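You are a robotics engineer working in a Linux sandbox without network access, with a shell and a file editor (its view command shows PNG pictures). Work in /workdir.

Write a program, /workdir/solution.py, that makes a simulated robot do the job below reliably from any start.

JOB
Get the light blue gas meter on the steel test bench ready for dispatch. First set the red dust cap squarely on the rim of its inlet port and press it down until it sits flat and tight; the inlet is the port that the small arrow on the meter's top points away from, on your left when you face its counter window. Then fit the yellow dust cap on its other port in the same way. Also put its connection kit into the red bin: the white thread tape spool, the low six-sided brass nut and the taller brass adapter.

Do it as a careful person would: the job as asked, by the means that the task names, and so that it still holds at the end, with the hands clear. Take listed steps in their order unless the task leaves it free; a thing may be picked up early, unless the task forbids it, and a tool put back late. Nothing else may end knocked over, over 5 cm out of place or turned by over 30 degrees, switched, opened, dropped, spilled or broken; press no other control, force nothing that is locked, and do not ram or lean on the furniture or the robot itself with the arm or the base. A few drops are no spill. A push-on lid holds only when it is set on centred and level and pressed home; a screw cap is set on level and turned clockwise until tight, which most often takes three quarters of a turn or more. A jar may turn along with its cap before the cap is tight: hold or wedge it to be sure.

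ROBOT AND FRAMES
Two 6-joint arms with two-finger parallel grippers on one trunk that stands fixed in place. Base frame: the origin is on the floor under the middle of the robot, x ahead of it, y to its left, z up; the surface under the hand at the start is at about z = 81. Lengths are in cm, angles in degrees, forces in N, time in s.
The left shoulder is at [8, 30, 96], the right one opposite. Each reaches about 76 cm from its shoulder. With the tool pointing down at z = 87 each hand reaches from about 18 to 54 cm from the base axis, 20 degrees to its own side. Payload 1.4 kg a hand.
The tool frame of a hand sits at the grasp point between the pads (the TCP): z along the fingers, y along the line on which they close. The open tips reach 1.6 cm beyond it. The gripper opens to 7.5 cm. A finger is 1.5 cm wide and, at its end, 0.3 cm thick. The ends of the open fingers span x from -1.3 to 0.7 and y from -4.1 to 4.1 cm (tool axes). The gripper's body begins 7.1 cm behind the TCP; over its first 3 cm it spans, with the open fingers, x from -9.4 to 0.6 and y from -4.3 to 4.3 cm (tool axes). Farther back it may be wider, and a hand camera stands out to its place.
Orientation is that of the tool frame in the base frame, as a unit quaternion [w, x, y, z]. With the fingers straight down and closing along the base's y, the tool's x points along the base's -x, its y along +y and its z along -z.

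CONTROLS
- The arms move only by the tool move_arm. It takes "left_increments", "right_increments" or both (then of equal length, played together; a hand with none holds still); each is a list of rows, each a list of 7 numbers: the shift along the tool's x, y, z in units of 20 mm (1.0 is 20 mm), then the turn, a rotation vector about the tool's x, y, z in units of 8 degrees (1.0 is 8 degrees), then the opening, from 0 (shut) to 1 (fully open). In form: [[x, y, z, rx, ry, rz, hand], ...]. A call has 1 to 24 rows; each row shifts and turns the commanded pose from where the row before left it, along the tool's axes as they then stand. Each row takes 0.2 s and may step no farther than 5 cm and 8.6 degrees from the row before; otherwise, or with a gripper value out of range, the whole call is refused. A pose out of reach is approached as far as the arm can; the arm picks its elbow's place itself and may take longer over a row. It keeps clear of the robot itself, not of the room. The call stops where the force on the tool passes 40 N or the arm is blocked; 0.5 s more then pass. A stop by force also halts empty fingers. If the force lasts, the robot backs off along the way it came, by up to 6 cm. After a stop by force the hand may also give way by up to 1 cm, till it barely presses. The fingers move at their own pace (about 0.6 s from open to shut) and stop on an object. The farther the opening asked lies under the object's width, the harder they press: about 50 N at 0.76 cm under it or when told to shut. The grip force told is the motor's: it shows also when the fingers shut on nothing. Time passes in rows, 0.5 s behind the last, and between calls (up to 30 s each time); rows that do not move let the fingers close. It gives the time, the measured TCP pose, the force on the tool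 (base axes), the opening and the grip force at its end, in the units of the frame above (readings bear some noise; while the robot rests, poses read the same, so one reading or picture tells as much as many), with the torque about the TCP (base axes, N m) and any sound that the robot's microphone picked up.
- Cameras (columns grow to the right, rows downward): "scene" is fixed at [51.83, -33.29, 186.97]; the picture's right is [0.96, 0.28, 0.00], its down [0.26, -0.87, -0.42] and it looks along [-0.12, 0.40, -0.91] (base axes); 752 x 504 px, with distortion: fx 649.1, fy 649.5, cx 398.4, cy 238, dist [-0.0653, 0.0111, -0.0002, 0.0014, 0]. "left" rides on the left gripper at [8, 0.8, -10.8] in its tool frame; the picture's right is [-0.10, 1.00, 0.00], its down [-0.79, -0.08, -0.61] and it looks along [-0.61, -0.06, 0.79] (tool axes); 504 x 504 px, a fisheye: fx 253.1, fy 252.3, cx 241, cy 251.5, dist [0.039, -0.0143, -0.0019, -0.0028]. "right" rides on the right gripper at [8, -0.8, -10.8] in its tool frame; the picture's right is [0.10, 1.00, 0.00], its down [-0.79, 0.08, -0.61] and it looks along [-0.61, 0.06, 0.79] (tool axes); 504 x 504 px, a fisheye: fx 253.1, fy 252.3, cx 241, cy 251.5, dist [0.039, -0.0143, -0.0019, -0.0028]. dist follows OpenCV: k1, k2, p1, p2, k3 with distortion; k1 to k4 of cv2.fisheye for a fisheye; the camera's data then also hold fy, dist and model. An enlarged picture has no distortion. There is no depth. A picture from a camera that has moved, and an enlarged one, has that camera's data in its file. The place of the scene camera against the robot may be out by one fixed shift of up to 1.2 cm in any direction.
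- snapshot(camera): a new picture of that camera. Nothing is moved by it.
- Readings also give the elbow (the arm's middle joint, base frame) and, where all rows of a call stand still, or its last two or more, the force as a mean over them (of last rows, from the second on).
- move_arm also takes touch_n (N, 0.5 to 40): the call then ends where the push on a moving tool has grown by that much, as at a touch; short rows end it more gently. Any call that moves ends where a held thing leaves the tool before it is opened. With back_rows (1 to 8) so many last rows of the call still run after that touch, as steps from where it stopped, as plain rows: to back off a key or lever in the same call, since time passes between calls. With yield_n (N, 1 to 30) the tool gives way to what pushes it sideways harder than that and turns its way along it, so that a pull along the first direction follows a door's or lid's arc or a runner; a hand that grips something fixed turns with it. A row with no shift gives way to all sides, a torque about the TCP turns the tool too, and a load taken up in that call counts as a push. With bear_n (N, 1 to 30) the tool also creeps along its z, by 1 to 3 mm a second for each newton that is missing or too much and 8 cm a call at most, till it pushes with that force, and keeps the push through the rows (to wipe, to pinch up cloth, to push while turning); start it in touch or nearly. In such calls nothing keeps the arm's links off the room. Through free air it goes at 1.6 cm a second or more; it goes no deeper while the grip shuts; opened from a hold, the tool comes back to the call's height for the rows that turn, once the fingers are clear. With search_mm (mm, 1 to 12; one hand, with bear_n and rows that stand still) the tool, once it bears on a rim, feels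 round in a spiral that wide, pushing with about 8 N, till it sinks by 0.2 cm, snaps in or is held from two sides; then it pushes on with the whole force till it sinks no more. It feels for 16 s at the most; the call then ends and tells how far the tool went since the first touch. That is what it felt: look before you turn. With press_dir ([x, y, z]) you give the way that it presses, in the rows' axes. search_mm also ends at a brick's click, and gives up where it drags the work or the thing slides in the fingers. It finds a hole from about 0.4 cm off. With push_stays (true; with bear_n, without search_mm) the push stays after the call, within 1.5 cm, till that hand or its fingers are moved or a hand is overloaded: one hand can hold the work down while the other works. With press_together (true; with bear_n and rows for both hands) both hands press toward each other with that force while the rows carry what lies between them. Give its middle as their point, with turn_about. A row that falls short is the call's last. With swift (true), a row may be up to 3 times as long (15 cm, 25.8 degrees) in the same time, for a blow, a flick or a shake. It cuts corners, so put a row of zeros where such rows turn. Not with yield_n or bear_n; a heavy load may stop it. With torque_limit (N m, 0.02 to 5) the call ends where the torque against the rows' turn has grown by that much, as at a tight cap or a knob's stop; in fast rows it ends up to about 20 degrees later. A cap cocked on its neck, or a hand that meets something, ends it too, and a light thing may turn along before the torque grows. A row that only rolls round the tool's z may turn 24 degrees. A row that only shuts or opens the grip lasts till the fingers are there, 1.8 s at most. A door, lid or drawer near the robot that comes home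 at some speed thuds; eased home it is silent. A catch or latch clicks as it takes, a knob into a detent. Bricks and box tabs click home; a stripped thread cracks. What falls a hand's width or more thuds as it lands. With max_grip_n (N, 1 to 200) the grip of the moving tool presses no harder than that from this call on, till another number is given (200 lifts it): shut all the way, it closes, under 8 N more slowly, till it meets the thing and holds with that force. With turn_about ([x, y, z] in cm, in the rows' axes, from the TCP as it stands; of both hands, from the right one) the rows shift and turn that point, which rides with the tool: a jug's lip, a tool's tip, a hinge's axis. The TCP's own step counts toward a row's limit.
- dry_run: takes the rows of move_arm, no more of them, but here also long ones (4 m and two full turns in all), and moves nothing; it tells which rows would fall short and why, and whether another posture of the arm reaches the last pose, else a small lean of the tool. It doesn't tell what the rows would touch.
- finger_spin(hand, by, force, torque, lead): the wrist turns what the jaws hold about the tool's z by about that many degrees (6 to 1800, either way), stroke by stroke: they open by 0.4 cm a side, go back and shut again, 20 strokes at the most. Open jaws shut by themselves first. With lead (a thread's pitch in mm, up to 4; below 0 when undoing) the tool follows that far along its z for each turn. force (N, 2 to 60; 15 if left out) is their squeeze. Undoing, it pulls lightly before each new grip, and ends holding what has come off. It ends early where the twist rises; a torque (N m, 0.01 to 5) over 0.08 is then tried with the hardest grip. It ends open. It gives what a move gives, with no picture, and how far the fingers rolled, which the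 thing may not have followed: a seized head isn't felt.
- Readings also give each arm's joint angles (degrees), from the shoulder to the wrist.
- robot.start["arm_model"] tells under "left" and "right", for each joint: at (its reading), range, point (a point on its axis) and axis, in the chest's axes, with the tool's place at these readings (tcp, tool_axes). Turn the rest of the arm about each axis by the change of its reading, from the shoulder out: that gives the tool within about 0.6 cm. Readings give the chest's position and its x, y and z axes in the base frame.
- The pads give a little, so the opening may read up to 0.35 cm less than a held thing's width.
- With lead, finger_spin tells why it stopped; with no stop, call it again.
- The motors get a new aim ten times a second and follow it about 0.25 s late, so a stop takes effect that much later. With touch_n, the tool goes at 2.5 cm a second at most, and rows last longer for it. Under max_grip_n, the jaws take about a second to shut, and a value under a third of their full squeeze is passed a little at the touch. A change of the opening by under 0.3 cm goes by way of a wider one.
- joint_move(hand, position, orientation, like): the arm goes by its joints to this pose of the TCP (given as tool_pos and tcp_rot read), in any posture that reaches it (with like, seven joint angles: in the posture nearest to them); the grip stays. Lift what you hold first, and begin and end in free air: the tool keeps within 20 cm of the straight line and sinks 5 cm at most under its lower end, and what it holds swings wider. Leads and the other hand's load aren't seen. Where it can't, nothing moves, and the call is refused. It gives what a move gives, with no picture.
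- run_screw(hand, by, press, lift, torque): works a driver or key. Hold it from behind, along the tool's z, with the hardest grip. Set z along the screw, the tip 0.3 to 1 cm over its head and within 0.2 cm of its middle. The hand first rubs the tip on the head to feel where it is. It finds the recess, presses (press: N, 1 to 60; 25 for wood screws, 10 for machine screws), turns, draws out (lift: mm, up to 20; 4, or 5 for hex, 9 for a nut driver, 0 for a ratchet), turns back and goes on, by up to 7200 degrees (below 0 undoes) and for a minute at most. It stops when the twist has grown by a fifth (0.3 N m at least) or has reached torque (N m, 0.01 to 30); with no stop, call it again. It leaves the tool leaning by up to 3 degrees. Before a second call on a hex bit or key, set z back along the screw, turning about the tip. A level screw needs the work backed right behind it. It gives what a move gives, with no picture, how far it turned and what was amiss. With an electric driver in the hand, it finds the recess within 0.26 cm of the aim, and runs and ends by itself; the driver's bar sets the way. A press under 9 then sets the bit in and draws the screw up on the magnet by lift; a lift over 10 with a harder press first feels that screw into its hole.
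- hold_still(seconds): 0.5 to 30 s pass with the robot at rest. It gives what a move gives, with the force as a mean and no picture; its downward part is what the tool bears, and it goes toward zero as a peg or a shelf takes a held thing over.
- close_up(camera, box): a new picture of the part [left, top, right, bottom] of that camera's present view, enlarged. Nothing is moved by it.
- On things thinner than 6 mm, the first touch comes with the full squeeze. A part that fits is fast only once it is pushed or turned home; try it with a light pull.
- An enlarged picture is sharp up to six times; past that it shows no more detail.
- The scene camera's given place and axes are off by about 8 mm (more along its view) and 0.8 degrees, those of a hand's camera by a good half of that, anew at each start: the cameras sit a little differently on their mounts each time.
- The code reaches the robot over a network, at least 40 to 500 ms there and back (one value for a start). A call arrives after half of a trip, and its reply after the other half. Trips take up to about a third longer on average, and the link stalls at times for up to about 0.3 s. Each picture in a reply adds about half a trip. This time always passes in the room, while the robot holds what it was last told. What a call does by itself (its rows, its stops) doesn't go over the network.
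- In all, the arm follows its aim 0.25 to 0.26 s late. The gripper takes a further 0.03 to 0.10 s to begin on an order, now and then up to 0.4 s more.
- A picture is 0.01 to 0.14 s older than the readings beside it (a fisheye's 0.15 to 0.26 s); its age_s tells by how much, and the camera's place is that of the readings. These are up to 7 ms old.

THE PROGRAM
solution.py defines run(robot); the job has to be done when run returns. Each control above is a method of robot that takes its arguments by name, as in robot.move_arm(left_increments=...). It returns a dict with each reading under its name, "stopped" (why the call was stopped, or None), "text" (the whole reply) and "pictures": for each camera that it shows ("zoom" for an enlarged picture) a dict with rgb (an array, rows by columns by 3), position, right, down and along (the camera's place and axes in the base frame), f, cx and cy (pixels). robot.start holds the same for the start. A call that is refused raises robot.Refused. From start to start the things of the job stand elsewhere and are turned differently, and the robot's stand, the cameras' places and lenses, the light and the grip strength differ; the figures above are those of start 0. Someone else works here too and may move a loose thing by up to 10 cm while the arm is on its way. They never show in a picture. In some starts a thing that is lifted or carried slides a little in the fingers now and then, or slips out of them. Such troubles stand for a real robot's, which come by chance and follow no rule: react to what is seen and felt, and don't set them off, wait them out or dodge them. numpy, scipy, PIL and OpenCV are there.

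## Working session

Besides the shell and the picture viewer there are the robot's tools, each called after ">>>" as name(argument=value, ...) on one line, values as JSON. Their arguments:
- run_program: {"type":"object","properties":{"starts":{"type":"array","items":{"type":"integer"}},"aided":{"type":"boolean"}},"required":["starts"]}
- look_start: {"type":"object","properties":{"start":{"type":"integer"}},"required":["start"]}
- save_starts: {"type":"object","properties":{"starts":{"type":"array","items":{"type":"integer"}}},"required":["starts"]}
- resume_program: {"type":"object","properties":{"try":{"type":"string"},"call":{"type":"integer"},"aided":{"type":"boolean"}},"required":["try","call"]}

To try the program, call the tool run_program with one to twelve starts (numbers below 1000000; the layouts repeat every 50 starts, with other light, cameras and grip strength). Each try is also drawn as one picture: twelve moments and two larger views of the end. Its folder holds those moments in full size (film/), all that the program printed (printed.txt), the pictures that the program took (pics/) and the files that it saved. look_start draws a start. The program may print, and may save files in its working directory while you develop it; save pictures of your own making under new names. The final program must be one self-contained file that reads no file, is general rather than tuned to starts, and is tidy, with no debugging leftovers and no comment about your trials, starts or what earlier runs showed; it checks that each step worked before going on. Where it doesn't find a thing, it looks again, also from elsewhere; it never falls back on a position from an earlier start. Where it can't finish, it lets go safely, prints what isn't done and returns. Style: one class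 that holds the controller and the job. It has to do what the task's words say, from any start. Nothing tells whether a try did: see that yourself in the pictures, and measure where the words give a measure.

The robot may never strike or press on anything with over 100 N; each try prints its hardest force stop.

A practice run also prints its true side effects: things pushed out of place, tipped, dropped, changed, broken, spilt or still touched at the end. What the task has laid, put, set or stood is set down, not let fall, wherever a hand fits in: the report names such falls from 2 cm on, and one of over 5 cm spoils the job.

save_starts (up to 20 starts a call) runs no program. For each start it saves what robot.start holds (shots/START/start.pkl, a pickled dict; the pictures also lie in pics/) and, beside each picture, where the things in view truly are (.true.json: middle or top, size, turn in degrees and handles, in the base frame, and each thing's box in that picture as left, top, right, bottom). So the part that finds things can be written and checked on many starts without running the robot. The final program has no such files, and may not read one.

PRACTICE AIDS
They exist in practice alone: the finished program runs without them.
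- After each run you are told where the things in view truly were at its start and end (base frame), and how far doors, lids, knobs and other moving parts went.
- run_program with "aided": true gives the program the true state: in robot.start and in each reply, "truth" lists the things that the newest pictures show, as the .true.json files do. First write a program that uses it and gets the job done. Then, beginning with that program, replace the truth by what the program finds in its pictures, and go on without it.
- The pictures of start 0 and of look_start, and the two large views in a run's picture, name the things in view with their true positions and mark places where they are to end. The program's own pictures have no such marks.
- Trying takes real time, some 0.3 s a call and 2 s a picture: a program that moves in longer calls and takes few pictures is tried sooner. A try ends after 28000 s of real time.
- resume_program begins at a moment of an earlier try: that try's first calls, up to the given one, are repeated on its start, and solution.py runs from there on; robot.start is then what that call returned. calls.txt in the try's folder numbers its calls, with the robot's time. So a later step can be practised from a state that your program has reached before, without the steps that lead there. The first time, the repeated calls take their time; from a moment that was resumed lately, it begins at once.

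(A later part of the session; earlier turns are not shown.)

```bash
cd /workdir && sed -n 1,400p src/g_job.py
```

```text
# ---------------------------------------------------------------- the job

class Job:
    """Moves the arms, keeps track of the things and does the job. A step that fails raises RuntimeError."""

    def __init__(self, robot):
        self.robot = robot
        self.reading = robot.start
        self.snapped = False
        self.aim = {hand: self.joints(hand) for hand in SIDE}  # the joint angles last commanded
        self.slack = {hand: np.zeros(6) for hand in SIDE}  # the part of the command that friction has taken up
        self.sag = {hand: np.zeros(6) for hand in SIDE}  # by how much more the joints trail it in free air
        self.opening = dict.fromkeys(SIDE, FULL_OPENING)
        self.held = dict.fromkeys(SIDE)
        self.skew = {hand: np.eye(3) for hand in SIDE}  # the true tool axes in those that the motors tell
        self.doubt = {hand: 3.5 ** 2 * np.eye(3) for hand in SIDE}  # the covariance of the skew
        self.mount = {hand: np.zeros(3) for hand in SIDE}
        self.lenses = {camera: make_view(picture) for camera, picture in robot.start['pictures'].items()}
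        self.gains = {camera: white_balance(lens.rgb) for camera, lens in self.lenses.items()}
        self.shapes = dict(SHAPES)
        self.things = {}
        self.upset = set()  # things that may not stand the right way up
        self.evidence = {}  # how sure it is which way round the meter and the bin stand
        self.capped = []
        self.stowed = {}  # where the things in the bin stand, in the bin's own frame
        self.bench = BENCH  # as the readings of the hand at work have it
        self.edge = None

    # ------------------------------------------------------------ moving

    def pose(self, hand):
        w, x, y, z = self.reading[hand + '_tcp_rot']
        return np.array(self.reading[hand + '_tool_pos']), Rotation.from_quat([x, y, z, w]).as_matrix()

    def joints(self, hand):
        return inverse(hand, *self.pose(hand))

    def play(self, hand, path):
        """Command the tool through the poses of these joint angles."""
        path = np.array(path)
        while len(path):
            piece = np.vstack([self.aim[hand], path[:24]])
            for step in np.diff(piece, axis=0):
                self.slack[hand] = np.clip(self.slack[hand] + step, -FRICTION, FRICTION)
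            positions, frames = forward(hand, piece)[:2]
            shifts = np.einsum('nji,nj->ni', frames[:-1], np.diff(positions, axis=0)) / 2
            turns = to_vector(np.swapaxes(frames[:-1], 1, 2) @ frames[1:]) / 8
            rows = np.c_[shifts, turns, np.full(len(shifts), self.opening[hand] / FULL_OPENING)]
            self.reading = self.robot.move_arm(**{hand + '_increments': rows.tolist()})
            self.snapped |= any(line.startswith('heard') and 'snap' in line for line in self.reading['text'].splitlines())
            stopped, held = self.reading['stopped'] or '', self.held[hand]
            self.aim[hand] = self.joints(hand) if stopped else path[len(rows) - 1]
            if held and ('left the tool' in stopped or self.reading[hand + '_opening'] < held.width - 1.0):
                self.held[hand] = None
                raise RuntimeError(f'the {held.name} slipped out of the fingers')
            if stopped and 'left the tool' not in stopped:
                raise RuntimeError(stopped)
            path = path[length(path - self.aim[hand]).argmin():] if stopped else path[len(rows):]

    def set_fingers(self, hand, opening):
        self.opening[hand] = min(opening, FULL_OPENING)
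        self.play(hand, [self.aim[hand]] * 4)

    def spheres(self, hand, opening):
        """The hand as it truly stands, in the tool frame that the motors tell."""
        spheres = hand_spheres(hand, opening)
        spheres[:, :3] = spheres[:, :3] @ self.skew[hand].T
        return spheres

    def solids(self, without=()):
        """What is known to stand in the room, the bench first. A bin that is left out keeps its walls."""
        edge = self.edge or 36
        back = max([edge + 27 if self.edge else 80] + [thing.origin[0] + 9 for thing in self.things.values()])
        solids = [solid((edge + 50, 0), (50, 150), 50, self.bench), solid((back + 20, 0), (20, 150), self.bench, 150),
                  solid((2, 0), (11, 38), 80, 95)]
        for name, thing in self.things.items():
            at, yaw, model, z = thing.origin, thing.yaw, self.shapes[name], thing.origin[2]
            if name == 'meter':
                solids += [solid(at, model.half, self.bench, z, yaw, 1.5), solid(at, (10.7, 7.7), z - 15, z - 12, yaw),
                           solid(self.place(name, [0, -9, 0]), (7, 2), z - 11, z - 2.2, yaw)]
                solids += [solid(self.port(port), (2.2, 2.2), z, z + 3.9, corner=2.2)
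                           for port in PORTS if port not in without]
            elif name not in without:
                solids.append(solid(at, model.half, z, z + model.height, yaw, 0 if name == 'bin' else model.half[0]))
            elif name == 'bin':
                solids += [solid(self.place(name, [x, y, 0]), half, z, z + top, yaw) for x, y, half, top in BIN_WALLS]
        return solids

    def travel(self, hand, position, frame):
        """Go to a pose by a way that keeps clear of everything known, and over the bench with a load."""
        spheres = self.spheres(hand, max(self.reading[hand + '_opening'], self.opening[hand]))
        held = self.held[hand]
        if held:
            spheres = np.vstack([spheres, load_spheres(held)])
        goal = inverse(hand, position, frame)
        if not reachable(goal, 0.3):
            raise RuntimeError('a pose is out of reach')
        for margin, least_x in ((3.5, self.edge + 2 if held and self.edge else 0), (3.5, 0), (1.5, 0)):
            route = plan_path(hand, self.joints(hand), goal, spheres, self.solids(), margin, least_x)
            if route is not None:
                break
        else:
            raise RuntimeError('there is no free way')
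        self.play(hand, np.vstack([joint_path([self.aim[hand], *route[1:]], 2.3), goal]))
        if np.any(np.abs(self.aim[hand] - self.joints(hand)) > FRICTION + MOST_LEAD / 2):
            self.aim[hand] = self.joints(hand) + self.slack[hand]
        self.sag[hand] = self.aim[hand] - self.slack[hand] - self.joints(hand)
        if length(self.pose(hand)[0] - position) > 3:
            raise RuntimeError('the arm did not arrive')

    def creep(self, hand, position, frame, tolerance=0.12, calls=6):
        """Go straight to a nearby pose and close in on it, taking up each joint's friction. Returns the miss."""
        if not reachable(inverse(hand, position, frame), 0.3):
            raise RuntimeError('a pose is out of reach')
        before, wanted, sag = None, None, self.sag[hand]
        for call in range(calls + 1):
            joints = self.joints(hand)
            here, axes, joint_axes, joint_points = forward(hand, joints)
            miss = np.r_[position - here, to_vector(frame @ axes.T)] * [1, 1, 0.5, 0.03, 0.03, 0.03]
            if call:
                sag = self.sag[hand] + np.clip(self.aim[hand] - self.slack[hand] - joints - self.sag[hand],
                                               -MOST_LEAD, MOST_LEAD)
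                self.sag[hand] = sag if length(position - here) < 0.25 else self.sag[hand]
            if call == calls or (length(miss[:3]) < tolerance and length(miss[3:]) < 0.04):
                return length(miss[:3])
            if call:
                jacobian = np.c_[np.radians(np.cross(joint_axes, here - joint_points)) * [1, 1, 0.5], joint_axes * 0.03].T
                change = np.linalg.solve(jacobian.T @ jacobian + 0.05 ** 2 * np.eye(6), jacobian.T @ miss)
                damping = np.where(change * self.slack[hand] < 0, 0.04 + 0.25 * FRICTION, 0.04)
                change = 0.85 * np.linalg.solve(jacobian.T @ jacobian + np.diag(damping ** 2), jacobian.T @ miss)
                stuck = (np.abs(joints - before) < 0.3 * np.abs(wanted)) & (change * wanted > 0)
                line = joint_path([joints, joints + change], 1.0)
            else:
                shares = np.linspace(0, 1, int(length(miss * [1, 1, 2, 6, 6, 6])) + 2)[1:, None]
                line = inverse(hand, here + shares * (position - here), to_matrix(shares * miss[3:] / 0.03) @ axes)
                change, stuck = line[-1] - joints, 0
            slack = np.where(np.abs(change) > 0.03, np.sign(change) * FRICTION * (1 + 0.25 * stuck), self.slack[hand])
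            before, wanted = joints, change
            self.play(hand, joint_path([self.aim[hand], *(line + sag + slack)], 2.3))

    def rise(self, hand, height):
        """Lift the tool as steeply as the arm can."""
        position, frame = self.pose(hand)
        for step in np.arange(height, 0, -1):
            higher = position + step * (UP + slant(hand, position, frame, step))
            if reachable(inverse(hand, higher, frame), 0.35):
                self.creep(hand, higher, frame, calls=1)
                return

    def is_parked(self, hand):
        return length(self.pose(hand)[0] - PARKED * [1, SIDE[hand], 1]) < 3

    def park(self, *hands):
        for hand in hands:
            if not self.is_parked(hand) and not self.held[hand]:
                self.travel(hand, PARKED * [1, SIDE[hand], 1], attitude(0, 45 * SIDE[hand]))

    # ------------------------------------------------------------ choosing poses

    def grips(self, hand, name):
        """For each of TILTS, at heading 0: the tool's axes, and the way from the TCP to a gripped thing's origin."""
        frames = attitude(TILTS, 0)
        levers = frames @ PAD
        levers[:, 2] = (frames @ TIP_CORNER)[:, 2] - self.shapes[name].grip.height
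        return frames @ self.skew[hand].T, levers

    def present_grip(self, hand, leans=(0,)):
        """The same for the thing in the hand, held upright or leaning toward the hand by these angles."""
        held = self.held[hand]
        across = unit(np.array([0, 1, 0]) - held.axis[1] * held.axis)
        swings = turn(1, -np.array(leans))
        frames = swings @ np.array([np.cross(across, held.axis), across, held.axis])
        dips = held.shape.half[0] * np.abs(swings[:, 2, 0]) + held.shape.height * np.maximum(-swings[:, 2, 2], 0)
        return frames, frames @ held.offset - np.outer(dips, UP)

    def rate(self, hand, grips, target, opening, without, rises, enough=2.0):
        """Score each grip at each of HEADINGS by the room that the hand has at these rises over the target."""
        swings = turn(2, HEADINGS)
        frames = swings @ grips[0][:, None]
        positions = target - np.einsum('hij,gj->ghi', swings, grips[1])
        steps = slant(hand, positions, frames, rises[-1])
        joints = [inverse(hand, positions + rise * UP + max(rise, 0) * steps, frames) for rise in rises]
        at_target = joints[rises.index(0)]
        room = np.where(reachable(at_target, 0.7) & reachable(joints[-1], 0.6), enough, NO_GOOD)
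        spheres = self.spheres(hand, opening)
        bench, *others = self.solids(without)
        others = [other for other in others if distance_to([other], target) < 35]
        for angles in joints:
            live = room > LEAST_ROOM
            room[live] = np.minimum.reduce([room[live], clearance(hand, angles[live], spheres, others),
                                            clearance(hand, angles[live], spheres[spheres[:, 2] < -7.5], [bench])])
        strain = 0.004 * np.abs(at_target[..., 4] - 90) + 1.5 * ~reachable(at_target)
        score = np.where(room > LEAST_ROOM, room - strain, NO_GOOD)
        return SimpleNamespace(positions=positions, frames=frames, ways=UP + steps, score=score)

    def best(self, hand, rating, what, inertia=0.0):
        """The best pose of a rating and its way up. Inertia is the cost of each degree that the hand must turn."""
        turns = length(to_vector(self.pose(hand)[1].T @ rating.frames.reshape(-1, 3, 3))).reshape(rating.score.shape)
        index = np.unravel_index((rating.score - inertia * turns).argmax(), turns.shape)
        if rating.score[index] < NO_GOOD / 2:
            raise RuntimeError(f'there is no room for the hand at the {what}')
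        return rating.positions[index], rating.frames[index], rating.ways[index]

    def viewpoint(self, hand, name, attempt):
        """A pose from which the hand's camera sees a thing well; each attempt looks from another side."""
        target = self.things[name].origin + UP * self.shapes[name].height / 2
        radial = np.degrees(np.arctan2(target[1] - 30 * SIDE[hand], target[0] - 6))
        wanted_slope, wanted_range = {'meter': (28, 24), 'bin': (55, 28)}.get(name, (48, 23))
        slope, below, swing, distance = (grid.ravel() for grid in np.meshgrid(
            np.arange(20, 71, 7), (14, 22, 30, 38), np.arange(-50, 51, 10), np.arange(20, 45, 4)))
        frames = attitude(52 - slope + below, radial + swing) @ self.skew[hand].T
        eyes = target - distance[:, None] * (turn(2, radial + swing) @ turn(1, slope))[..., 0]
        positions = eyes - frames @ self.lenses[hand].eye
        joints = inverse(hand, positions, frames)
        cost = (np.abs(slope - wanted_slope) / 10 + np.abs(below - 22) / 12 + np.abs(distance - wanted_range) / 5
                + np.abs(swing - (0, 30, -30)[attempt % 3]) / 20 + 99 * ~reachable(joints, 0.8))
        cost += 2 * np.maximum(0, 6 - clearance(hand, joints, self.spheres(hand, FULL_OPENING), self.solids()))
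        if name not in ('meter', 'bin'):
            sight = np.linspace(eyes, target, 10)[:-1]
            cost += 3 * np.maximum(0, 2.5 - distance_to(self.solids((name, 'bin')), sight).min(0))
        if self.held[hand] and self.edge:
            cost += np.maximum(0, self.edge + 3 - positions[:, 0]) / 2
        return positions[cost.argmin()], frames[cost.argmin()]

    # ------------------------------------------------------------ the cameras

    def corrected(self, camera, view):
        """Put a hand camera's view where the camera truly is."""
        if camera in SIDE:
            lens = self.lenses[camera]
            frame = view.axes @ lens.axes.T
            view.pivot = view.eye - frame @ lens.eye
            frame = frame @ self.skew[camera]
            view.eye, view.axes = view.pivot + frame @ (lens.eye + self.mount[camera]), frame @ lens.axes
        return view

    def snapshot(self, camera):
        view = make_view(self.robot.snapshot(camera=camera)['pictures'][camera])
        view.rgb *= self.gains[camera]
        return self.corrected(camera, view)

    def zoom(self, camera, whole, middle, radius):
        """An enlarged picture of the part of a camera's view that shows a ball round a point."""
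        pixels = project(whole, middle + radius * np.vstack([whole.axes.T, -whole.axes.T]))
        box = np.clip([pixels.min(0), pixels.max(0)], 0, whole.rgb.shape[1::-1])
        view = make_view(self.robot.close_up(camera=camera, box=box.astype(int).ravel().tolist())['pictures']['zoom'])
        view.rgb *= self.gains[camera]
        return view

    def close_up(self, camera, middle, radius):
        """A close-up of a place in the room; None if it is out of the camera's view."""
        whole = SimpleNamespace(**vars(self.lenses[camera]))
        if camera in SIDE:
            position, frame = self.pose(camera)
            whole.eye, whole.axes = position + frame @ whole.eye, frame @ whole.axes
        whole = self.corrected(camera, whole)
        if inside(whole, project(whole, middle)) and unit(middle - whole.eye) @ whole.axes[:, 2] > 0.6:
            return self.corrected(camera, self.zoom(camera, whole, middle, radius))
        return None

    def in_tool_frame(self, hand, view):
        position, frame = self.pose(hand)
        view.eye, view.axes = (view.eye - position) @ frame, frame.T @ view.axes
        return view

    def calibrate(self, hand):
        """Learn how a hand's camera sits from its own fingers, seen against changing backgrounds on the way to park."""
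        self.play(hand, [self.aim[hand]])
        self.lenses[hand] = self.in_tool_frame(hand, make_view(self.robot.snapshot(camera=hand)['pictures'][hand]))
        brightest = 0
        for place, heading in ((CLEAR, 0), (CLEAR, 25), (PARKED, 45), (PARKED, 90), (PARKED, 10), (PARKED, 45)):
            goal = inverse(hand, place * [1, SIDE[hand], 1], attitude(0, heading * SIDE[hand]))
            self.play(hand, joint_path([self.aim[hand], goal, goal], 2.3))
            view = self.in_tool_frame(hand, self.zoom(hand, self.lenses[hand], np.zeros(3), 6.5))
            view.rgb = brightest = np.maximum(brightest, view.rgb)
            shift = mount_error(view) if heading == 45 else None
            if shift is not None:
                self.mount[hand] = shift
                return
        print(f'the {hand} camera could not be checked against its fingers')

    def level(self, hand, fit):
        """Learn the hand's skew from how an upright thing seems to lean, and correct the fit by it."""
        view = fit.view
        frame = view.axes @ self.lenses[hand].axes.T
        lean = np.degrees(np.cross(fit.axes[:, 2], UP))[:2]
        noise = 0.6 ** 2 * np.eye(2) + (fit.axes @ fit.covariance[3:, 3:] @ fit.axes.T)[:2, :2]
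        doubt = self.doubt[hand] + 0.7 ** 2 * np.eye(3)
        gain = doubt @ frame[:2].T @ np.linalg.inv(frame[:2] @ doubt @ frame[:2].T + noise)
        self.skew[hand] = self.skew[hand] @ to_matrix(gain @ lean)
        self.doubt[hand] = doubt - gain @ frame[:2] @ doubt
        correction = to_matrix(frame @ gain @ lean)
        fit.origin, view.eye = view.pivot + (np.array([fit.origin, view.eye]) - view.pivot) @ correction.T
        fit.axes, view.axes = correction @ fit.axes, correction @ view.axes

    # ------------------------------------------------------------ finding things

    def place(self, name, offset):
        """A point given in a thing's own frame."""
        thing = self.things[name]
        return thing.origin + turn(2, thing.yaw) @ offset

    def port(self, port):
        """The middle of a port's foot on the meter's top."""
        return self.place('meter', [PORTS[port], 0, 0])

    def match(self, view, model, origin, yaw, reach):
        """The best fit of a shape near a place; any yaw is tried if none is given."""
        if not model.period:
            yaws = [yaw or 0]
        else:
            yaws = np.arange(0, model.period, 7.5) if yaw is None else yaw + np.arange(-10, 11, 5)
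        by_hand = hasattr(view, 'pivot')
        ranges = 1 + np.linspace(-1, 1, 7) * min(reach / length(origin - view.eye), 0.1) if by_hand else [1]
        poses = [(view.eye + (origin - view.eye) * r, turn(2, y)) for r in ranges for y in yaws]
        lean = 4 if by_hand else 0.5
        fit = best_fit(view, model, poses, reach, lean)
        return both_ports(view, model, fit, lean) if model is self.shapes['meter'] else fit

    def support_in_sight(self, name, view, fit):
        """A fit's support without the parts of the outline that the meter and the bin's walls hide."""
        if name in ('meter', 'port', 'bin'):
            return fit.support
        rays = fit.points + unit(view.eye - fit.points) * np.arange(0.6, 40, 0.3)[:, None, None]
        clear = distance_to(self.solids((*CAPS, *KIT, *PORTS, 'bin'))[1:], rays).min(0) > 0
        return fit.hits[clear].mean() if clear.mean() > 0.25 else 0

    def examine(self, name, camera, origin, yaw, reach):
        """Fit a thing's shape to a close-up of a place. Returns the fit, or None if the thing is not there."""
        model = self.shapes[name]
        radius = length([*model.half, model.height / 2]) + 0.6 * reach
        view = self.close_up(camera, origin + UP * model.height / 2, radius)
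        if view is None:
            return None
        models = [SHAPES[name], *UPSET_SHAPES[name]] if name in self.upset else [model]
        fit = max((self.match(view, model, origin, yaw, reach) for model in models), key=lambda fit: fit.support)
        if fit.shown < 0.6 or fit.axes[2, 2] < 0.97:
            return None
        if max(fit.support, self.support_in_sight(name, view, fit) - 0.05) < model.support:
            return None
        if name in LOOKALIKES and fit.support < 0.65:
            rivals = [self.match(view, self.shapes[rival], fit.origin, None, 1.5) for rival in LOOKALIKES if rival != name]
            if max(rival.support for rival in rivals) > fit.support:
                return None
        if camera == 'scene':
            ray = fit.origin - view.eye
            fit.origin = view.eye + ray * (origin[2] - view.eye[2]) / ray[2]
        fit.view, fit.rise = view, fit.origin[2] - origin[2]
        return fit if abs(fit.rise) < 3.5 else None

    def record(self, name, camera, fit):
        """Take a fit as the thing's place; False if it is the meter and its arrow cannot be read."""
        if camera in SIDE and name != 'bin' and abs(fit.shape.rotation[2, 2]) > 0.5:
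            self.level(camera, fit)
        yaw = np.degrees(np.arctan2(fit.axes[1, 0], fit.axes[0, 0]))
        if name in ('meter', 'bin'):
            evidence = (arrow_match if name == 'meter' else lip_match)(fit.view, fit.origin, yaw)
            evidence *= 0 if name == 'meter' and arrow_hidden(fit) else 0.3 if self.held.get(camera) else 1
            if name in self.things and abs(wrap(yaw - self.things[name].yaw, 180)) < 45:
                evidence += self.evidence[name] * np.sign(90 - abs(wrap(yaw - self.things[name].yaw)))
            if name == 'meter' and abs(evidence) < 0.2:
                return False
            self.evidence[name] = min(abs(evidence), 0.45)
            yaw += 0 if evidence > 0 else 180
        self.things[name], self.shapes[name] = SimpleNamespace(origin=fit.origin, yaw=yaw), fit.shape
        if name == 'bin':
            for item, offset in self.stowed.items():
                self.things[item].origin = self.place('bin', offset)
        foot = fit.origin[2] - METER_HEIGHT * (name == 'meter')
        if abs(foot - self.bench) < 4 and name not in self.stowed:
            for other, thing in self.things.items():
                if other != name and not (name == 'bin' and other in self.stowed):
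                    thing.origin = thing.origin + UP * (foot - self.bench)
            self.bench = foot
        return True

    def confirm(self, name, camera, reach=2.0):
        """Measure a thing anew where it was last seen; False if it is not there."""
        thing = self.things[name]
        fit = self.examine(name, camera, thing.origin, thing.yaw if name in ('meter', 'bin') else None, reach)
        return bool(fit) and self.record(name, camera, fit)

    def scan(self, name, camera, view):
        """Search a whole picture for a thing: on the bench, and for what may have fallen, on the meter too."""
        model = self.shapes[name]
        places = spots(view, model, self.bench + METER_HEIGHT * (name == 'meter'), 5)
        if name in self.things:
            places.sort(key=lambda place: length(place - self.things[name].origin))
        if name in CAPS and 'meter' in self.things:
            top = self.things['meter'].origin
            places += [place for place in spots(view, model, top[2], 5) if length(place - top) < 13]
        fits = []
        for place in places:
            fit = self.examine(name, camera, place, None, 1.5 + 0.5 * model.half[1])
            if fit and fit.support > model.support + 0.07:
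                fits.append(fit)
                if fit.support > model.support + 0.17:
                    break
        return bool(fits) and self.record(name, camera, max(fits, key=lambda fit: fit.support))
```

```bash
cd /workdir && sed -n 400,800p src/g_job.py
```

```text
        return bool(fits) and self.record(name, camera, max(fits, key=lambda fit: fit.support))

    def survey(self, *names):
        """Look for things with the scene camera and, failing that, along the bench with the hands' cameras."""
        self.park(*SIDE)
        view = self.snapshot('scene')
        missing = [name for name in names if not self.scan(name, 'scene', view)]
        for hand in sorted(SIDE, reverse=any(name in CAPS for name in missing)):
            for position, tilt, heading in LOOKOUTS:
                if missing and not any(self.held.values()):
                    self.travel(hand, np.array(position) * [1, SIDE[hand], 1], attitude(tilt, heading * SIDE[hand]))
                    view = self.snapshot(hand)
                    missing = [name for name in missing if not self.scan(name, hand, view)]
            self.park(hand)

    def locate(self, name, wanted_hand=None):
        """Measure a thing and its small neighbours from close by, searching if need be. Returns the hand used."""
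        for attempt in range(3):
            if name in self.things:
                hand = wanted_hand or ('left' if self.things[name].origin[1] > -3 else 'right')
                self.park(*(other for other in SIDE if other != hand))
                self.travel(hand, *self.viewpoint(hand, name, attempt))
                if name not in ('meter', 'bin'):
                    for other in self.things.keys() - {name, 'meter', 'bin', *self.stowed}:
                        if length(self.things[other].origin - self.things[name].origin) < 16:
                            self.confirm(other, hand, 4.0)
                if self.confirm(name, hand, 4.0) or self.scan(name, hand, self.snapshot(hand)):
                    return hand
            self.survey(name)
        raise RuntimeError(f'the {name} is nowhere to be seen')

    def find_edge(self, hand, name):
        """Measure the bench's front edge from beside a thing that has just been located."""
        for attempt in range(1, 4):
            self.edge = front_edge(self.snapshot(hand), self.things[name].origin)
            if self.edge:
                return
            self.travel(hand, *self.viewpoint(hand, name, attempt))

    def inspect_grip(self, hand, needed=True):
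        """See how the held cap sits between the fingers."""
        held = self.held[hand]
        position, frame = self.pose(hand)
        origin = position + frame @ held.offset
        upright = frame @ self.present_grip(hand)[0][0].T
        view = self.close_up(hand, origin + upright[:, 2] * 0.8, 3.6)
        poses = [(view.eye + (origin - view.eye) * r, upright @ turn(1, pivot))
                 for r in (0.94, 0.97, 1, 1.03, 1.06) for pivot in (0, -6, 6, -14, 14, -25, 25, -40, 40)]
        fit = best_fit(view, held.shape, poses, 1.2, lean=5)
        if fit.support > 0.4:
            told = view.axes @ self.lenses[hand].axes.T @ self.skew[hand].T
            held.offset, held.axis = (fit.origin - view.pivot) @ told, fit.axes[:, 2] @ told
        elif needed:
            raise RuntimeError(f'the {held.name} does not sit properly in the fingers')

    # ------------------------------------------------------------ picking and putting

    def rate_pick(self, hand, name, origin):
        grip = self.shapes[name].grip
        under = [port for port in PORTS if 'meter' in self.things and length(self.port(port) - origin) < 4.5]
        rating = self.rate(hand, self.grips(hand, name), origin, grip.width + 2.6, (name, *under), (0, 2.5, 5, 10))
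        if grip.period:
            rating.score -= 0.04 * np.abs(wrap(HEADINGS - self.things[name].yaw, grip.period))
        return rating

    def pick(self, hand, name, wishes):
        """Take up a thing that has just been located, with the tilt that suits both it and the wishes' scores."""
        model, tilt = self.shapes[name], None
        for look in range(4):
            origin = self.things[name].origin
            rating = self.rate_pick(hand, name, origin)
            rooms = rating.score.max(1)
            if tilt is None or rooms[tilt] < 0:
                tilt = (np.minimum(rooms, wishes) + 0.2 * (rooms + wishes) - 0.004 * TILTS).argmax()
            rating.score[np.arange(len(TILTS)) != tilt] = NO_GOOD
            position, frame, way = self.best(hand, rating, name, 0.01 * (look > 0))
            hover = position + way * np.clip(3.6 + origin[2] - (position + frame @ self.lenses[hand].eye)[2], 6, 10)
            here, axes = self.pose(hand)
            if look == 3 or (look and length(here - hover) < 1.5 and length(to_vector(frame.T @ axes)) < 3):
                break
            self.opening[hand] = min(model.grip.width + 2.6, FULL_OPENING)
            self.travel(hand, hover, frame)
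            if not self.confirm(name, hand, 3.0) or self.shapes[name] is not model:
                raise RuntimeError(f'the {name} is no longer where it was')
        self.creep(hand, position + 3 * way, frame, 0.2)
        if self.creep(hand, position, frame) > 0.45:
            raise RuntimeError(f'the hand does not get to the {name}')
        self.set_fingers(hand, 0)
        width = self.reading[hand + '_opening']
        if not min(model.grip.width, model.height) - 0.7 < width < 2 * model.half[0] + 0.3:
            raise RuntimeError(f'the fingers missed the {name}')
        position, frame = self.pose(hand)
        del self.things[name]
        self.held[hand] = SimpleNamespace(name=name, shape=model, width=width, axis=frame[2], source=origin,
                                          offset=(origin - position) @ frame * [1, 0, 1])
        self.rise(hand, 6)

    def rate_puts(self, hand, name, grips, places):
        """Rate the grips for setting a thing down at each of the (origin, merit) places."""
        ratings, walls = [], self.solids(('bin', name))[1:]
        for origin, merit in places:
            beneath = [item for item in self.stowed if self.things[item].origin[2] + self.shapes[item].height < origin[2] + 0.2]
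            rating = self.rate(hand, grips, origin, self.shapes[name].grip.width + 0.8, ('bin', name, *beneath), (0, 2, 5, 10), 1.1)
            passing = origin + rating.ways * max(self.bench + 8 - origin[2], 4)
            rating.score += np.where(distance_to(walls, passing) > self.shapes[name].half[0] + 0.3, merit, NO_GOOD)
            ratings.append(vars(rating))
        return SimpleNamespace(**{key: np.concatenate([rating[key] for rating in ratings], 1) for key in ratings[0]})

    def bin_places(self, name, step, drops):
        """Where a thing can go in the bin: on the floor, toward an end, else squarely on the spool, else on what is there."""
        radius, places = self.shapes[name].half[0], []
        for x in np.arange(-3, 3.1, step):
            for y in np.arange(-4.5, 4.6, step):
                room = min(5.2 - abs(x), y + 7.1, 6.5 - y) - radius
                gaps = {item: length(at[:2] - [x, y]) - self.shapes[item].half[0] - radius for item, at in self.stowed.items()}
                tops = [self.stowed[item][2] + self.shapes[item].height for item, gap in gaps.items() if gap < 0.2]
                left_free = np.hypot(abs(x) + 1.5, y - 3.2) - 5.5 if name != KIT[-1] else 0
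                merit = min(room, 0.8, *gaps.values()) - 0.8 + 0.7 * min(left_free, 0)
                if room > 0.2:
                    places.append(([x, y, max(tops)], -2.5) if tops else ([x, y, BIN_FLOOR], merit))
        if list(self.stowed) == ['tape']:
            places.append((self.stowed['tape'] + UP * self.shapes['tape'].height, -0.7))
        return [(self.place('bin', place) + UP * drop, merit + DROPS[drop])
                for place, merit in places for drop in drops if place[2] + drop < HIGHEST_RELEASE]

    def bench_places(self, near):
        """Free places along the bench's front edge, those near a point preferred."""
        rows = self.edge + np.array([5, 9]) if self.edge else [near[0]]
        places = [np.array([x, y, self.bench]) for x in rows for y in np.arange(-48, 49, 4)]
        return [(place, -0.01 * length(place - near)) for place in places if distance_to(self.solids()[1:], place) > 5]

    def plan_put(self, hand, places, what, lean=0):
        """The best pose for setting the held thing down at one of the places, and its way up."""
        rating = self.rate_puts(hand, self.held[hand].name, self.present_grip(hand, lean + LEANS), places)
        rating.score -= 0.05 * np.abs(LEANS)[:, None]
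        return self.best(hand, rating, what, 0.002)

    def put(self, hand, position, frame, way):
        """Lower the held thing along a way until it stands, let go and lift the hand."""
        held = self.held[hand]
        self.creep(hand, position + 9 * way, frame, 0.2, 3)
        self.creep(hand, position + 3 * way, frame, 0.2, 3)
        self.creep(hand, position - 0.3 * UP, frame, 0.15, 3)
        if self.pose(hand)[0][2] > position[2] + 1.2:
            raise RuntimeError(f'something is in the way of the {held.name}')
        self.let_go(hand, 0.9)
        self.creep(hand, position + 10 * way, frame, calls=1)

    def let_go(self, hand, gap):
        """Stop pushing the held thing down, then open the fingers by a gap."""
        self.play(hand, [self.joints(hand)] * 2)
        held, self.held[hand] = self.held[hand], None
        position, frame = self.pose(hand)
        self.things[held.name] = SimpleNamespace(origin=position + frame @ held.offset, yaw=0.0)
        self.set_fingers(hand, self.reading[hand + '_opening'] + gap)

    def put_on_bench(self, hand, places, lean=0):
        position, frame, way = self.plan_put(hand, places, 'bench', lean)
        self.travel(hand, position + 9 * way, frame)
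        self.put(hand, position, frame, way)

    # ------------------------------------------------------------ the caps

    def rate_port(self, hand, port, grips):
        """Rate the grips for holding a cap just over a port's rim, with some reach to spare."""
        rating = self.rate(hand, grips, self.port(port) + UP * (RIM + 0.5), 5.6, (port, *CAPS), (-0.5 - SKIRT, 0, 2, 4))
        rating.score -= 0.06 * np.maximum(50 - inverse(hand, rating.positions, rating.frames)[..., 2], 0)
        return rating

    def rests_on(self, cap, port):
        offset = self.things[cap].origin - self.port(port) - UP * (RIM - SKIRT)
        return length(offset[:2]) < 0.9 and abs(offset[2]) < 0.7

    def fetch_cap(self, hand, cap, helper, wishes):
        """Take up a located cap with a tilt that the wishes allow; the helper first moves it if it lies badly."""

        def worth(origin):
            return np.minimum(self.rate_pick(hand, cap, origin).score.max(1), wishes).max()

        origin = self.things[cap].origin
        present = worth(origin)
        if present < min(0.5, wishes.max() - 0.3):
            places = [(place, merit + min(worth(place), 1.2)) for place, merit in self.bench_places(origin)]
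            places = [(place, merit) for place, merit in places if merit > max(present, NO_GOOD / 2) + 0.2]
            if places:
                self.pick(helper, cap, self.rate_puts(helper, cap, self.grips(helper, cap), places).score.max(1))
                self.put_on_bench(helper, places)
                helper = None
        if helper != hand:
            self.locate(cap, hand)
        self.pick(hand, cap, wishes)

    def turn_over(self, hand, cap):
        """Tip a cap that lies on its back or stands on its edge so far that it drops onto another side."""
        on_back = self.shapes[cap].rotation[2, 2] < -0.5
        self.fetch_cap(hand, cap, hand, np.where(TILTS > 72, TILTS / 8 - 8.6, NO_GOOD) if on_back else 0 * TILTS + 2)
        self.put_on_bench(hand, self.bench_places(self.held[hand].source), -128 if on_back else -45)
        raise RuntimeError(f'the {cap} did not lie the right way up')

    def measure_port(self, hand, port, reach):
        """Fit the port's thread in a close-up and shift the meter to match."""
        meter = self.things['meter']
        fit = self.examine('port', hand, self.port(port), meter.yaw, reach)
        if not fit:
            raise RuntimeError(f'the {port} is not where it was')
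        self.level(hand, fit)
        meter.origin = meter.origin + fit.origin - self.port(port)

    def seat(self, hand, port):
        """Hook the held cap's near edge over the port's rim, level it so that it sinks on, and let go."""
        self.locate('meter', hand)
        self.inspect_grip(hand)
        position, frame, way = self.best(hand, self.rate_port(hand, port, self.present_grip(hand)), port)
        ahead = heading_of(frame)
        swing = turn(2, np.degrees(np.arctan2(ahead[1], ahead[0])))
        lowest_look = np.clip(self.port(port)[2] + 1.8 - (position + frame @ self.lenses[hand].eye)[2], 1.0, 4.5)

        def over_rim(height, beyond=0.0, lean=0.0):
            (grip,), (lever,) = self.present_grip(hand, [lean])
            target = self.port(port) + UP * (RIM + height) + (way - UP) * max(height - 1, 0) + ahead * beyond
            return target - swing @ lever, swing @ grip

        def has_room(lean):
            joints = inverse(hand, *over_rim(-0.8, 0, lean))
            room = clearance(hand, joints, self.spheres(hand, 4.3), self.solids((port, *CAPS)))
            return reachable(joints, 0.5) and room > LEAST_ROOM

        def depth():
            here, axes = self.pose(hand)
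            return RIM - (here + axes @ self.held[hand].offset - self.port(port))[2]

        self.travel(hand, *over_rim(max(lowest_look, 3.0)))
        self.measure_port(hand, port, 1.5)
        for beyond in (0, -0.15, 0.15, -0.3):
            self.creep(hand, *over_rim(lowest_look))
            self.inspect_grip(hand)
            self.measure_port(hand, port, 0.4)
            lean = next(filter(has_room, (8, 6, 4, 2)), 0)
            self.creep(hand, *over_rim(0.3, beyond - 0.7, lean), 0.08, 5)
            for pose in ((-0.9, beyond - 0.7, lean), (-1.0, beyond + 0.3, lean), (-0.8, beyond + 0.15)):
                self.creep(hand, *over_rim(*pose), 0.1, 2)
            if depth() > 0.4:
                here, axes = self.pose(hand)
                self.creep(hand, here - UP * (SKIRT + 0.1 - depth()), axes, 0.1, 3)
                self.inspect_grip(hand, needed=False)
            if depth() > 0.8:
                self.let_go(hand, 1.4)
                self.rise(hand, 5)
                return
            self.creep(hand, *over_rim(0.6), calls=2)
        raise RuntimeError(f'the cap does not slip over the {port}')

    def press(self, hand, cap, port):
        """Press the middle of the seated cap with the shut fingertips until it snaps home."""
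        frames = attitude(TILTS, 0)
        grips = frames @ self.skew[hand].T, frames @ TIP_CORNER

        def on_top():
            rating = self.rate(hand, grips, self.things[cap].origin + UP * SHAPES[cap].height, 0.8, (port, cap), (0, 4))
            rating.score -= 0.1 * np.maximum(TILTS - 74, 0)[:, None]
            return self.best(hand, rating, cap, 0.01)

        for force in (18, 24, 30):
            position, frame, way = on_top()
            self.opening[hand] = 0.8
            self.travel(hand, position + 4 * way, frame)
            if not self.confirm(cap, hand, 1.0) or not self.rests_on(cap, port):
                raise RuntimeError(f'the {cap} does not sit squarely on the {port}')
            position, frame, way = on_top()
            self.creep(hand, position + 0.4 * UP, frame, 0.08)
            self.creep(hand, position - 0.3 * UP, frame, calls=2)
            here, axes, joint_axes, joint_points = forward(hand, self.joints(hand))
            arms = np.cross(here + axes @ TIP_CORNER - joint_points, -UP) / 100
            stroke = np.degrees(np.sum(arms * joint_axes, 1) * force / STIFFNESS)
            shares = np.r_[np.linspace(0.1, 1, 10), 1, 1, 1, np.linspace(0.9, 0, 10)]
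            self.play(hand, self.aim[hand] + shares[:, None] * stroke)
            self.rise(hand, 4)
            if self.snapped:
                return
        raise RuntimeError(f'the {cap} does not snap home')

    def fit_cap(self, cap, port):
        self.locate('meter', 'right')
        wishes = {hand: self.rate_port(hand, port, self.grips(hand, cap)).score.max(1) - 0.04 * np.maximum(TILTS - 68, 0)
                  for hand in SIDE}
        hand = 'right' if wishes['right'].max() > min(0.6, wishes['left'].max() - 0.5) else 'left'
        helper = self.locate(cap)
        if self.edge is None:
            self.find_edge(helper, cap)
        if self.shapes[cap] is not SHAPES[cap]:
            self.turn_over(helper, cap)
        if self.rests_on(cap, port):
            hand = helper
        else:
            self.snapped = False
            self.fetch_cap(hand, cap, helper, wishes[hand])
            self.seat(hand, port)
        self.press(hand, cap, port)
        del self.things[cap]
        self.capped.append(port)
        self.shapes['meter'] = meter_shape(self.capped)

    # ------------------------------------------------------------ the kit

    def note_stowed(self, name):
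        """Note where a thing stands in the bin; False if it is not in there."""
        box = self.things['bin']
        offset = (self.things[name].origin - box.origin) @ turn(2, box.yaw)
        self.stowed.pop(name, None)
        if np.all(np.abs(offset) < [5.2, 7.2, 5]):
            self.stowed[name] = offset
        return name in self.stowed

    def check_stowed(self, hand, name):
        """Look for a thing that was let go in the bin. Where the walls hide it, it must not show anywhere else."""
        self.locate('bin', hand)
        if not self.confirm(name, hand):
            self.park(hand)
            if not self.examine(name, 'scene', self.things[name].origin, None, 3.0):
                self.survey(name)
        if not self.note_stowed(name):
            raise RuntimeError(f'the {name} is not in the bin')

    def stow(self, name):
        self.locate('bin', 'left')
        if name not in self.things:
            self.survey(name)
        if name in self.things and self.note_stowed(name):
            return
        hand = self.locate(name)
        if self.note_stowed(name):
            return
        places = self.bin_places(name, 1.5, (0, 1.4, 2.8))
        self.pick(hand, name, self.rate_puts(hand, name, self.grips(hand, name), places).score.max(1))
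        self.locate('bin', hand)
        for look in range(4):
            position, frame, way = self.plan_put(hand, self.bin_places(name, 0.75, DROPS), 'bin')
            if look == 3 or (look and length(self.pose(hand)[0] - position - 10 * way) < 3):
                break
            self.travel(hand, position + 10 * way, frame)
            if not self.confirm('bin', hand):
                raise RuntimeError('the bin is no longer where it was')
        self.put(hand, position, frame, way)
        self.note_stowed(name)
        self.check_stowed(hand, name)

    # ------------------------------------------------------------ the whole job

    def get_clear(self):
        """Get both hands empty and away from the things, setting down what they hold."""
        for hand in SIDE:
            if self.held[hand]:
                self.rise(hand, 6)
                self.put_on_bench(hand, self.bench_places(self.held[hand].source))
            elif not self.is_parked(hand):
                self.set_fingers(hand, self.reading[hand + '_opening'] + 1.5)
                self.rise(hand, 6)

    def attempt(self, what, step, *arguments, times=ATTEMPTS):
        """Try a step until it works, getting the hands clear after each failure."""
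        for number in range(times):
            try:
                if number or any(self.held.values()):
                    self.get_clear()
                step(*arguments)
                return True
            except (RuntimeError, self.robot.Refused) as trouble:
                print(f'{what}: {trouble}')
                self.upset |= {what} & UPSET_SHAPES.keys()
        return False

    def prepare(self):
        for hand in SIDE:
            self.calibrate(hand)
        self.survey('meter', 'bin', *CAPS, *KIT)

    def run(self):
        undone = []
        self.attempt('looking round', self.prepare)
        for cap, port in CAPS.items():
            if undone or not self.attempt(cap, self.fit_cap, cap, port):
                undone.append(f'the {cap} is not on the {port}')
        self.attempt('meter', self.locate, 'meter', 'left', times=1)
        for name in KIT:
            if not self.attempt(name, self.stow, name):
                undone.append(f'the {name} is not in the bin')
        if not self.attempt('parking', self.park, *SIDE):
            undone.append('the hands are not parked')
        print('Not done: ' + '; '.join(undone) if undone else 'The meter is capped and its kit is in the bin.')


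def run(robot):
    Job(robot).run()
```

```bash
cd /workdir && cat dev/exp_upset.py && cat dev/wrap.py && cat dev/vis.py && cat dev/ed.py && ls runs | tail -20
```

```text
_prepare = Job.prepare
def _upsetting(self):
    _prepare(self)
    self.locate('meter', 'right')
    for name, lean, least in UPSETS:
        try:
            hand = self.locate(name)
            if self.edge is None: self.find_edge(hand, name)
            if name in CAPS: self.fetch_cap(hand, name, hand, np.where(TILTS > least, TILTS / 8 - 8.6 if least > 70 else 2, NO_GOOD))
            else: self.pick(hand, name, np.where(TILTS > least, 2.0, NO_GOOD))
            self.put_on_bench(hand, self.bench_places(self.held[hand].source), lean)
        except RuntimeError as e:
            print('upsetting', name, e); self.get_clear()
        self.upset.add(name)
    print('--- upset')
    self.survey(*[u[0] for u in UPSETS])
Job.prepare = _upsetting
UPSETS = [('red cap', -128, 72), ('yellow cap', -92, 52), ('adapter', -92, 50), ('nut', -92, 48)]

# ================= development logging only
import pickle, functools, time as _time, traceback
np.set_printoptions(suppress=True, linewidth=220, precision=2)
_LOG = []; _J = []; _TRUTH = {}; _NAMES = {'meter': 'gas meter', 'bin': 'flat-cell bin', 'tape': 'thread tape', 'nut': 'union nut', 'adapter': 'brass adapter', 'red cap': 'dust cap', 'yellow cap': 'dust cap'}
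class _Spy:
    def __init__(s, robot): s._r = robot; s.start = robot.start; s.Refused = robot.Refused; s.truth = []; s.take(robot.start)
    def take(s, r):
        t = r.get('truth') or []
        t = t['things'] if isinstance(t, dict) else t
        if t: s.truth = t
        return r
    def __getattr__(s, k):
        f = getattr(s._r, k)
        def g(**kw):
            r = s.take(f(**kw)); s.n = s.__dict__.get('n', 0) + 1
            for l in r['text'].splitlines():
                if l.startswith('heard'): print('     ', l)
            return r
        return g
def _true(name, near):
    c = [t for t in _J[0].robot.truth if t['name'] == _NAMES.get(name, 'gas meter') and 'foot_top_z' in t]
    if not c: return ''
    t = min(c, key=lambda t: length(np.array(t['centre']) - near)); o = np.array([*t['centre'][:2], t['foot_top_z'][0]])
    if t['name'] == 'gas meter':
        o = o + turn(2, t['yaw']) @ [0, 1.6, 24.57]
        if name != 'meter': o = min((o + turn(2, t['yaw']) @ [x, 0, 0] for x in (-6.5, 6.5)), key=lambda p: length(p - near))
    return f"err {(near - o).round(1)} ty{t['yaw']:.0f} tt{t['tilt']}"
def _say(*a): print(f"[{_J[0].robot.__dict__.get('n', 0)} {_J[0].reading['time']:.0f}]", *a)
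_best_fit = best_fit
def best_fit(view, shape, poses, reach, lean):
    f = _best_fit(view, shape, poses, reach, lean); name = ([k for k, v in SHAPES.items() if v.parts is shape.parts] + ['meter'])[0]; rest = {1: '', -1: ' UPSIDE', 0: ' SIDE'}[round(shape.rotation[2, 2])]
    v = dict(vars(view)); v['rgb'] = cv2.imencode('.jpg', np.clip(view.rgb, 0, 255).astype(np.uint8), [cv2.IMWRITE_JPEG_QUALITY, 97])[1]
    _LOG.append(dict(name=name, rest=rest, view=v, origin=f.origin, axes=f.axes, support=f.support, truth=_J[0].robot.truth, guess=poses[len(poses) // 2], reach=reach, capped=list(_J[0].capped)))
    _say(f"  fit#{len(_LOG)-1} {name}{rest} {'scene' if view.eye[2] > 150 else 'hand'} {f.origin.round(1)} y{np.degrees(np.arctan2(f.axes[1,0], f.axes[0,0])):.0f} ln {np.degrees(np.cross(f.axes[:,2], UP))[:2].round(0)} sup {f.support:.2f}", _true(name, f.origin))
    return f
def _desc(job, hand):
    p, F = job.pose(hand); F = F @ job.skew[hand]
    return f"{hand[0]} at {p.round(1)} tilt {np.degrees(np.arccos(-F[2,2])):.0f} hd {np.degrees(np.arctan2(-F[0,1], F[1,1])):.0f} op {job.reading[hand+'_opening']}"
def _hook(name, after=None, before=None):
    f = getattr(Job, name)
    @functools.wraps(f)
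    def g(s, *a, **k):
        n0 = s.robot.__dict__.get('n', 0)
        if before: before(s, a)
        r = f(s, *a, **k)
        if after: after(s, a, r, s.robot.__dict__.get('n', 0) - n0)
        return r
    setattr(Job, name, g)
_hook('travel', lambda s, a, r, n: _say('travel', _desc(s, a[0])))
_hook('creep', lambda s, a, r, n: _say(f'  creep {n}', _desc(s, a[0]), 'miss', s.pose(a[0])[0] - a[1], 'lead', (s.aim[a[0]] - s.joints(a[0])).round(1)))
_hook('calibrate', lambda s, a, r, n: _say('mount', a[0], s.mount[a[0]], n))
_hook('level', lambda s, a, r, n: _say('     skew', to_vector(s.skew[a[0]]).round(1), '->', a[1].origin))
_hook('find_edge', lambda s, a, r, n: _say('edge', s.edge))
_hook('best', lambda s, a, r, n: _say('  best', a[2], 'score %.2f' % a[1].score.max(), r[0], r[2]))
_hook('set_fingers', lambda s, a, r, n: _say('fingers', _desc(s, a[0])))
_hook('inspect_grip', lambda s, a, r, n: _say('  grip', s.held[a[0]].offset, s.held[a[0]].axis))
for _n in ('fetch_cap', 'seat', 'press', 'stow', 'pick', 'put', 'survey', 'locate', 'get_clear', 'fit_cap'):
    _hook(_n, before=lambda s, a, _n=_n: _say('==', _n, *[x for x in a if isinstance(x, (str, list))]))
_SERVO = []; _play = Job.play
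def _logged_play(s, hand, path):
    a0, j0 = np.array(s.aim[hand]), s.joints(hand)
    try: _play(s, hand, path)
    finally: _SERVO.append((s.robot.__dict__.get('n', 0), hand, a0, j0, np.array(path), s.joints(hand), np.array(s.reading[hand + '_contact_force']), s.reading[hand + '_opening'], bool(s.held[hand])))
Job.play = _logged_play
_sight = Job.support_in_sight
def _logged_sight(s, name, view, fit):
    r = _sight(s, name, view, fit)
    if abs(r - fit.support) > 0.02: _say('     in sight %.2f' % r)
    return r
Job.support_in_sight = _logged_sight
_arrow = arrow_match
def arrow_match(*a):
    m = _arrow(*a); _say('     arrow %.2f' % m); return m
_edge = front_edge
def front_edge(view, near):
    v = dict(vars(view)); v['rgb'] = cv2.imencode('.jpg', np.clip(view.rgb, 0, 255).astype(np.uint8), [cv2.IMWRITE_JPEG_QUALITY, 97])[1]
    _LOG.append(dict(name='edge', view=v, origin=near, truth=_J[0].robot.truth)); return _edge(view, near)
_lip = lip_match
def lip_match(*a):
    m = _lip(*a); _say('     lip %.2f' % m); return m
def run(robot):
    job = Job(_Spy(robot)); _J.append(job)
    try: job.run()
    except Exception: print(traceback.format_exc())
    finally: pickle.dump(_LOG, open('log.pkl', 'wb')); pickle.dump(_SERVO, open('servo.pkl', 'wb'))
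_let_go = Job.let_go
def _logged_let_go(s, hand, gap):
    h = s.held[hand]; p, F = s.pose(hand)
    if h.name in CAPS and p[2] > 100:
        o = p + F @ h.offset; port = min(PORTS, key=lambda k: length(s.port(k) - o))
        _say('seated', h.name, 'off', o - s.port(port) - UP * RIM, 'axis', F @ h.axis)
    _let_go(s, hand, gap)
Job.let_go = _logged_let_go
import sys,pickle,json,glob
import numpy as np
exec(''.join(open(f).read() for f in sorted(glob.glob('/workdir/src/[a-f]_*.py'))))
np.set_printoptions(suppress=True,linewidth=200,precision=2)
from PIL import Image, ImageDraw
def overlay(view,items,size=500,text=''):
    k=size/view.rgb.shape[0]
    im=Image.fromarray(np.clip(view.rgb,0,255).astype(np.uint8)).resize((int(view.rgb.shape[1]*k),size),Image.BICUBIC); d=ImageDraw.Draw(im)
    for sh,o,a in items:
        _,px,n,c=drawn(view,sh,o,a)
        for (u,v),ci in zip((px+0.5)*k-0.5,c): d.ellipse([u-1,v-1,u+1,v+1],fill=(0,255,0) if ci else (0,255,255))
    if view.eye[2]<150: im=im.rotate(180)
    w=(im.size[0]-size)//2; im=im.crop((w,0,w+size,size)); ImageDraw.Draw(im).text((3,3),text,fill=(255,0,255))
    return im
def grid(ims,cols=3,out='/tmp/a.png'):
    w,h=ims[0].size; G=Image.new('RGB',(cols*w,((len(ims)-1)//cols+1)*h))
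    for j,i in enumerate(ims): G.paste(i,((j%cols)*w,(j//cols)*h))
    G.save(out)
def things(r):
    t=r.get('truth',[]); return t['things'] if isinstance(t,dict) else t
def load(run): return dict(pickle.load(open(f'/workdir/runs/{run}/log.pkl','rb')))
def pic(r): return make_view(list(r['pictures'].values())[0])
def sharp_score(v,sh,o,a,blur):
    key=('s',blur)
    if getattr(v,'key',None)!=key: v.sl=slopes(v,sh.colour,blur); v.key=key
    _,px,n,c=drawn(v,sh,o,a)
    pl,ri=edge_strength(sample(v.sl[0],px[:,None]),sample(v.sl[1],px[:,None]),n[:,:1,None],n[:,1:,None])
    return float(np.mean(pl[:,0]+c*ri[:,0]))
def tune(make,x0,cases,steps=(0.2,0.1,0.05,0.025),fixed=()):
    """cases: [view, origin, axes]"""
    x=np.array(x0,float)
    for st in steps:
        for rep in range(2):
            sh=make(x)
            for c in cases: f=refine(c[0],sh,c[1],c[2],4); c[1],c[2]=f.origin,f.axes
            def sc(x):
                sh=make(x); return np.mean([sharp_score(c[0],sh,c[1],c[2],round(max(1,0.6*st*c[0].focal[0]/length(c[1]-c[0].eye)),1)) for c in cases])
            best=sc(x)
            for i in range(len(x)):
                if i in fixed: continue
                for d in (st,-st):
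                    while True:
                        y=x.copy(); y[i]+=d; s=sc(y)
                        if s>best+1e-4: x,best=y,s
                        else: break
        print(st,x,round(best,3),flush=True)
    return x
from types import SimpleNamespace
def fits(run,name=None):
    out=[]
    for i,e in enumerate(pickle.load(open(f'/workdir/runs/{run}/log.pkl','rb'))):
        if name and e['name']!=name: continue
        v=SimpleNamespace(**e['view']); v.rgb=cv2.imdecode(v.rgb,1).astype(np.float32); e['view']=v; e['i']=i; out.append(e)
    return out
def sub(path, a, b):
    s=open(path).read(); assert s.count(a)==1, (path, a, s.count(a)); open(path,'w').write(s.replace(a,b))
def cut(path, a, b, new):
    s=open(path).read(); i=s.index(a); j=s.index(b,i); open(path,'w').write(s[:i]+new+s[j:])
G='/workdir/src/g_job.py'; H='/workdir/src/a_head.py'; W='/workdir/dev/wrap.py'
022_start18
022_start19
022_start9
023_start16
024_start10
024_start16
025_start50
025_start51
025_start52
025_start53
025_start54
025_start55
025_start56
025_start57
025_start58
025_start60
025_start66
025_start68
026_start0
026_start7
```

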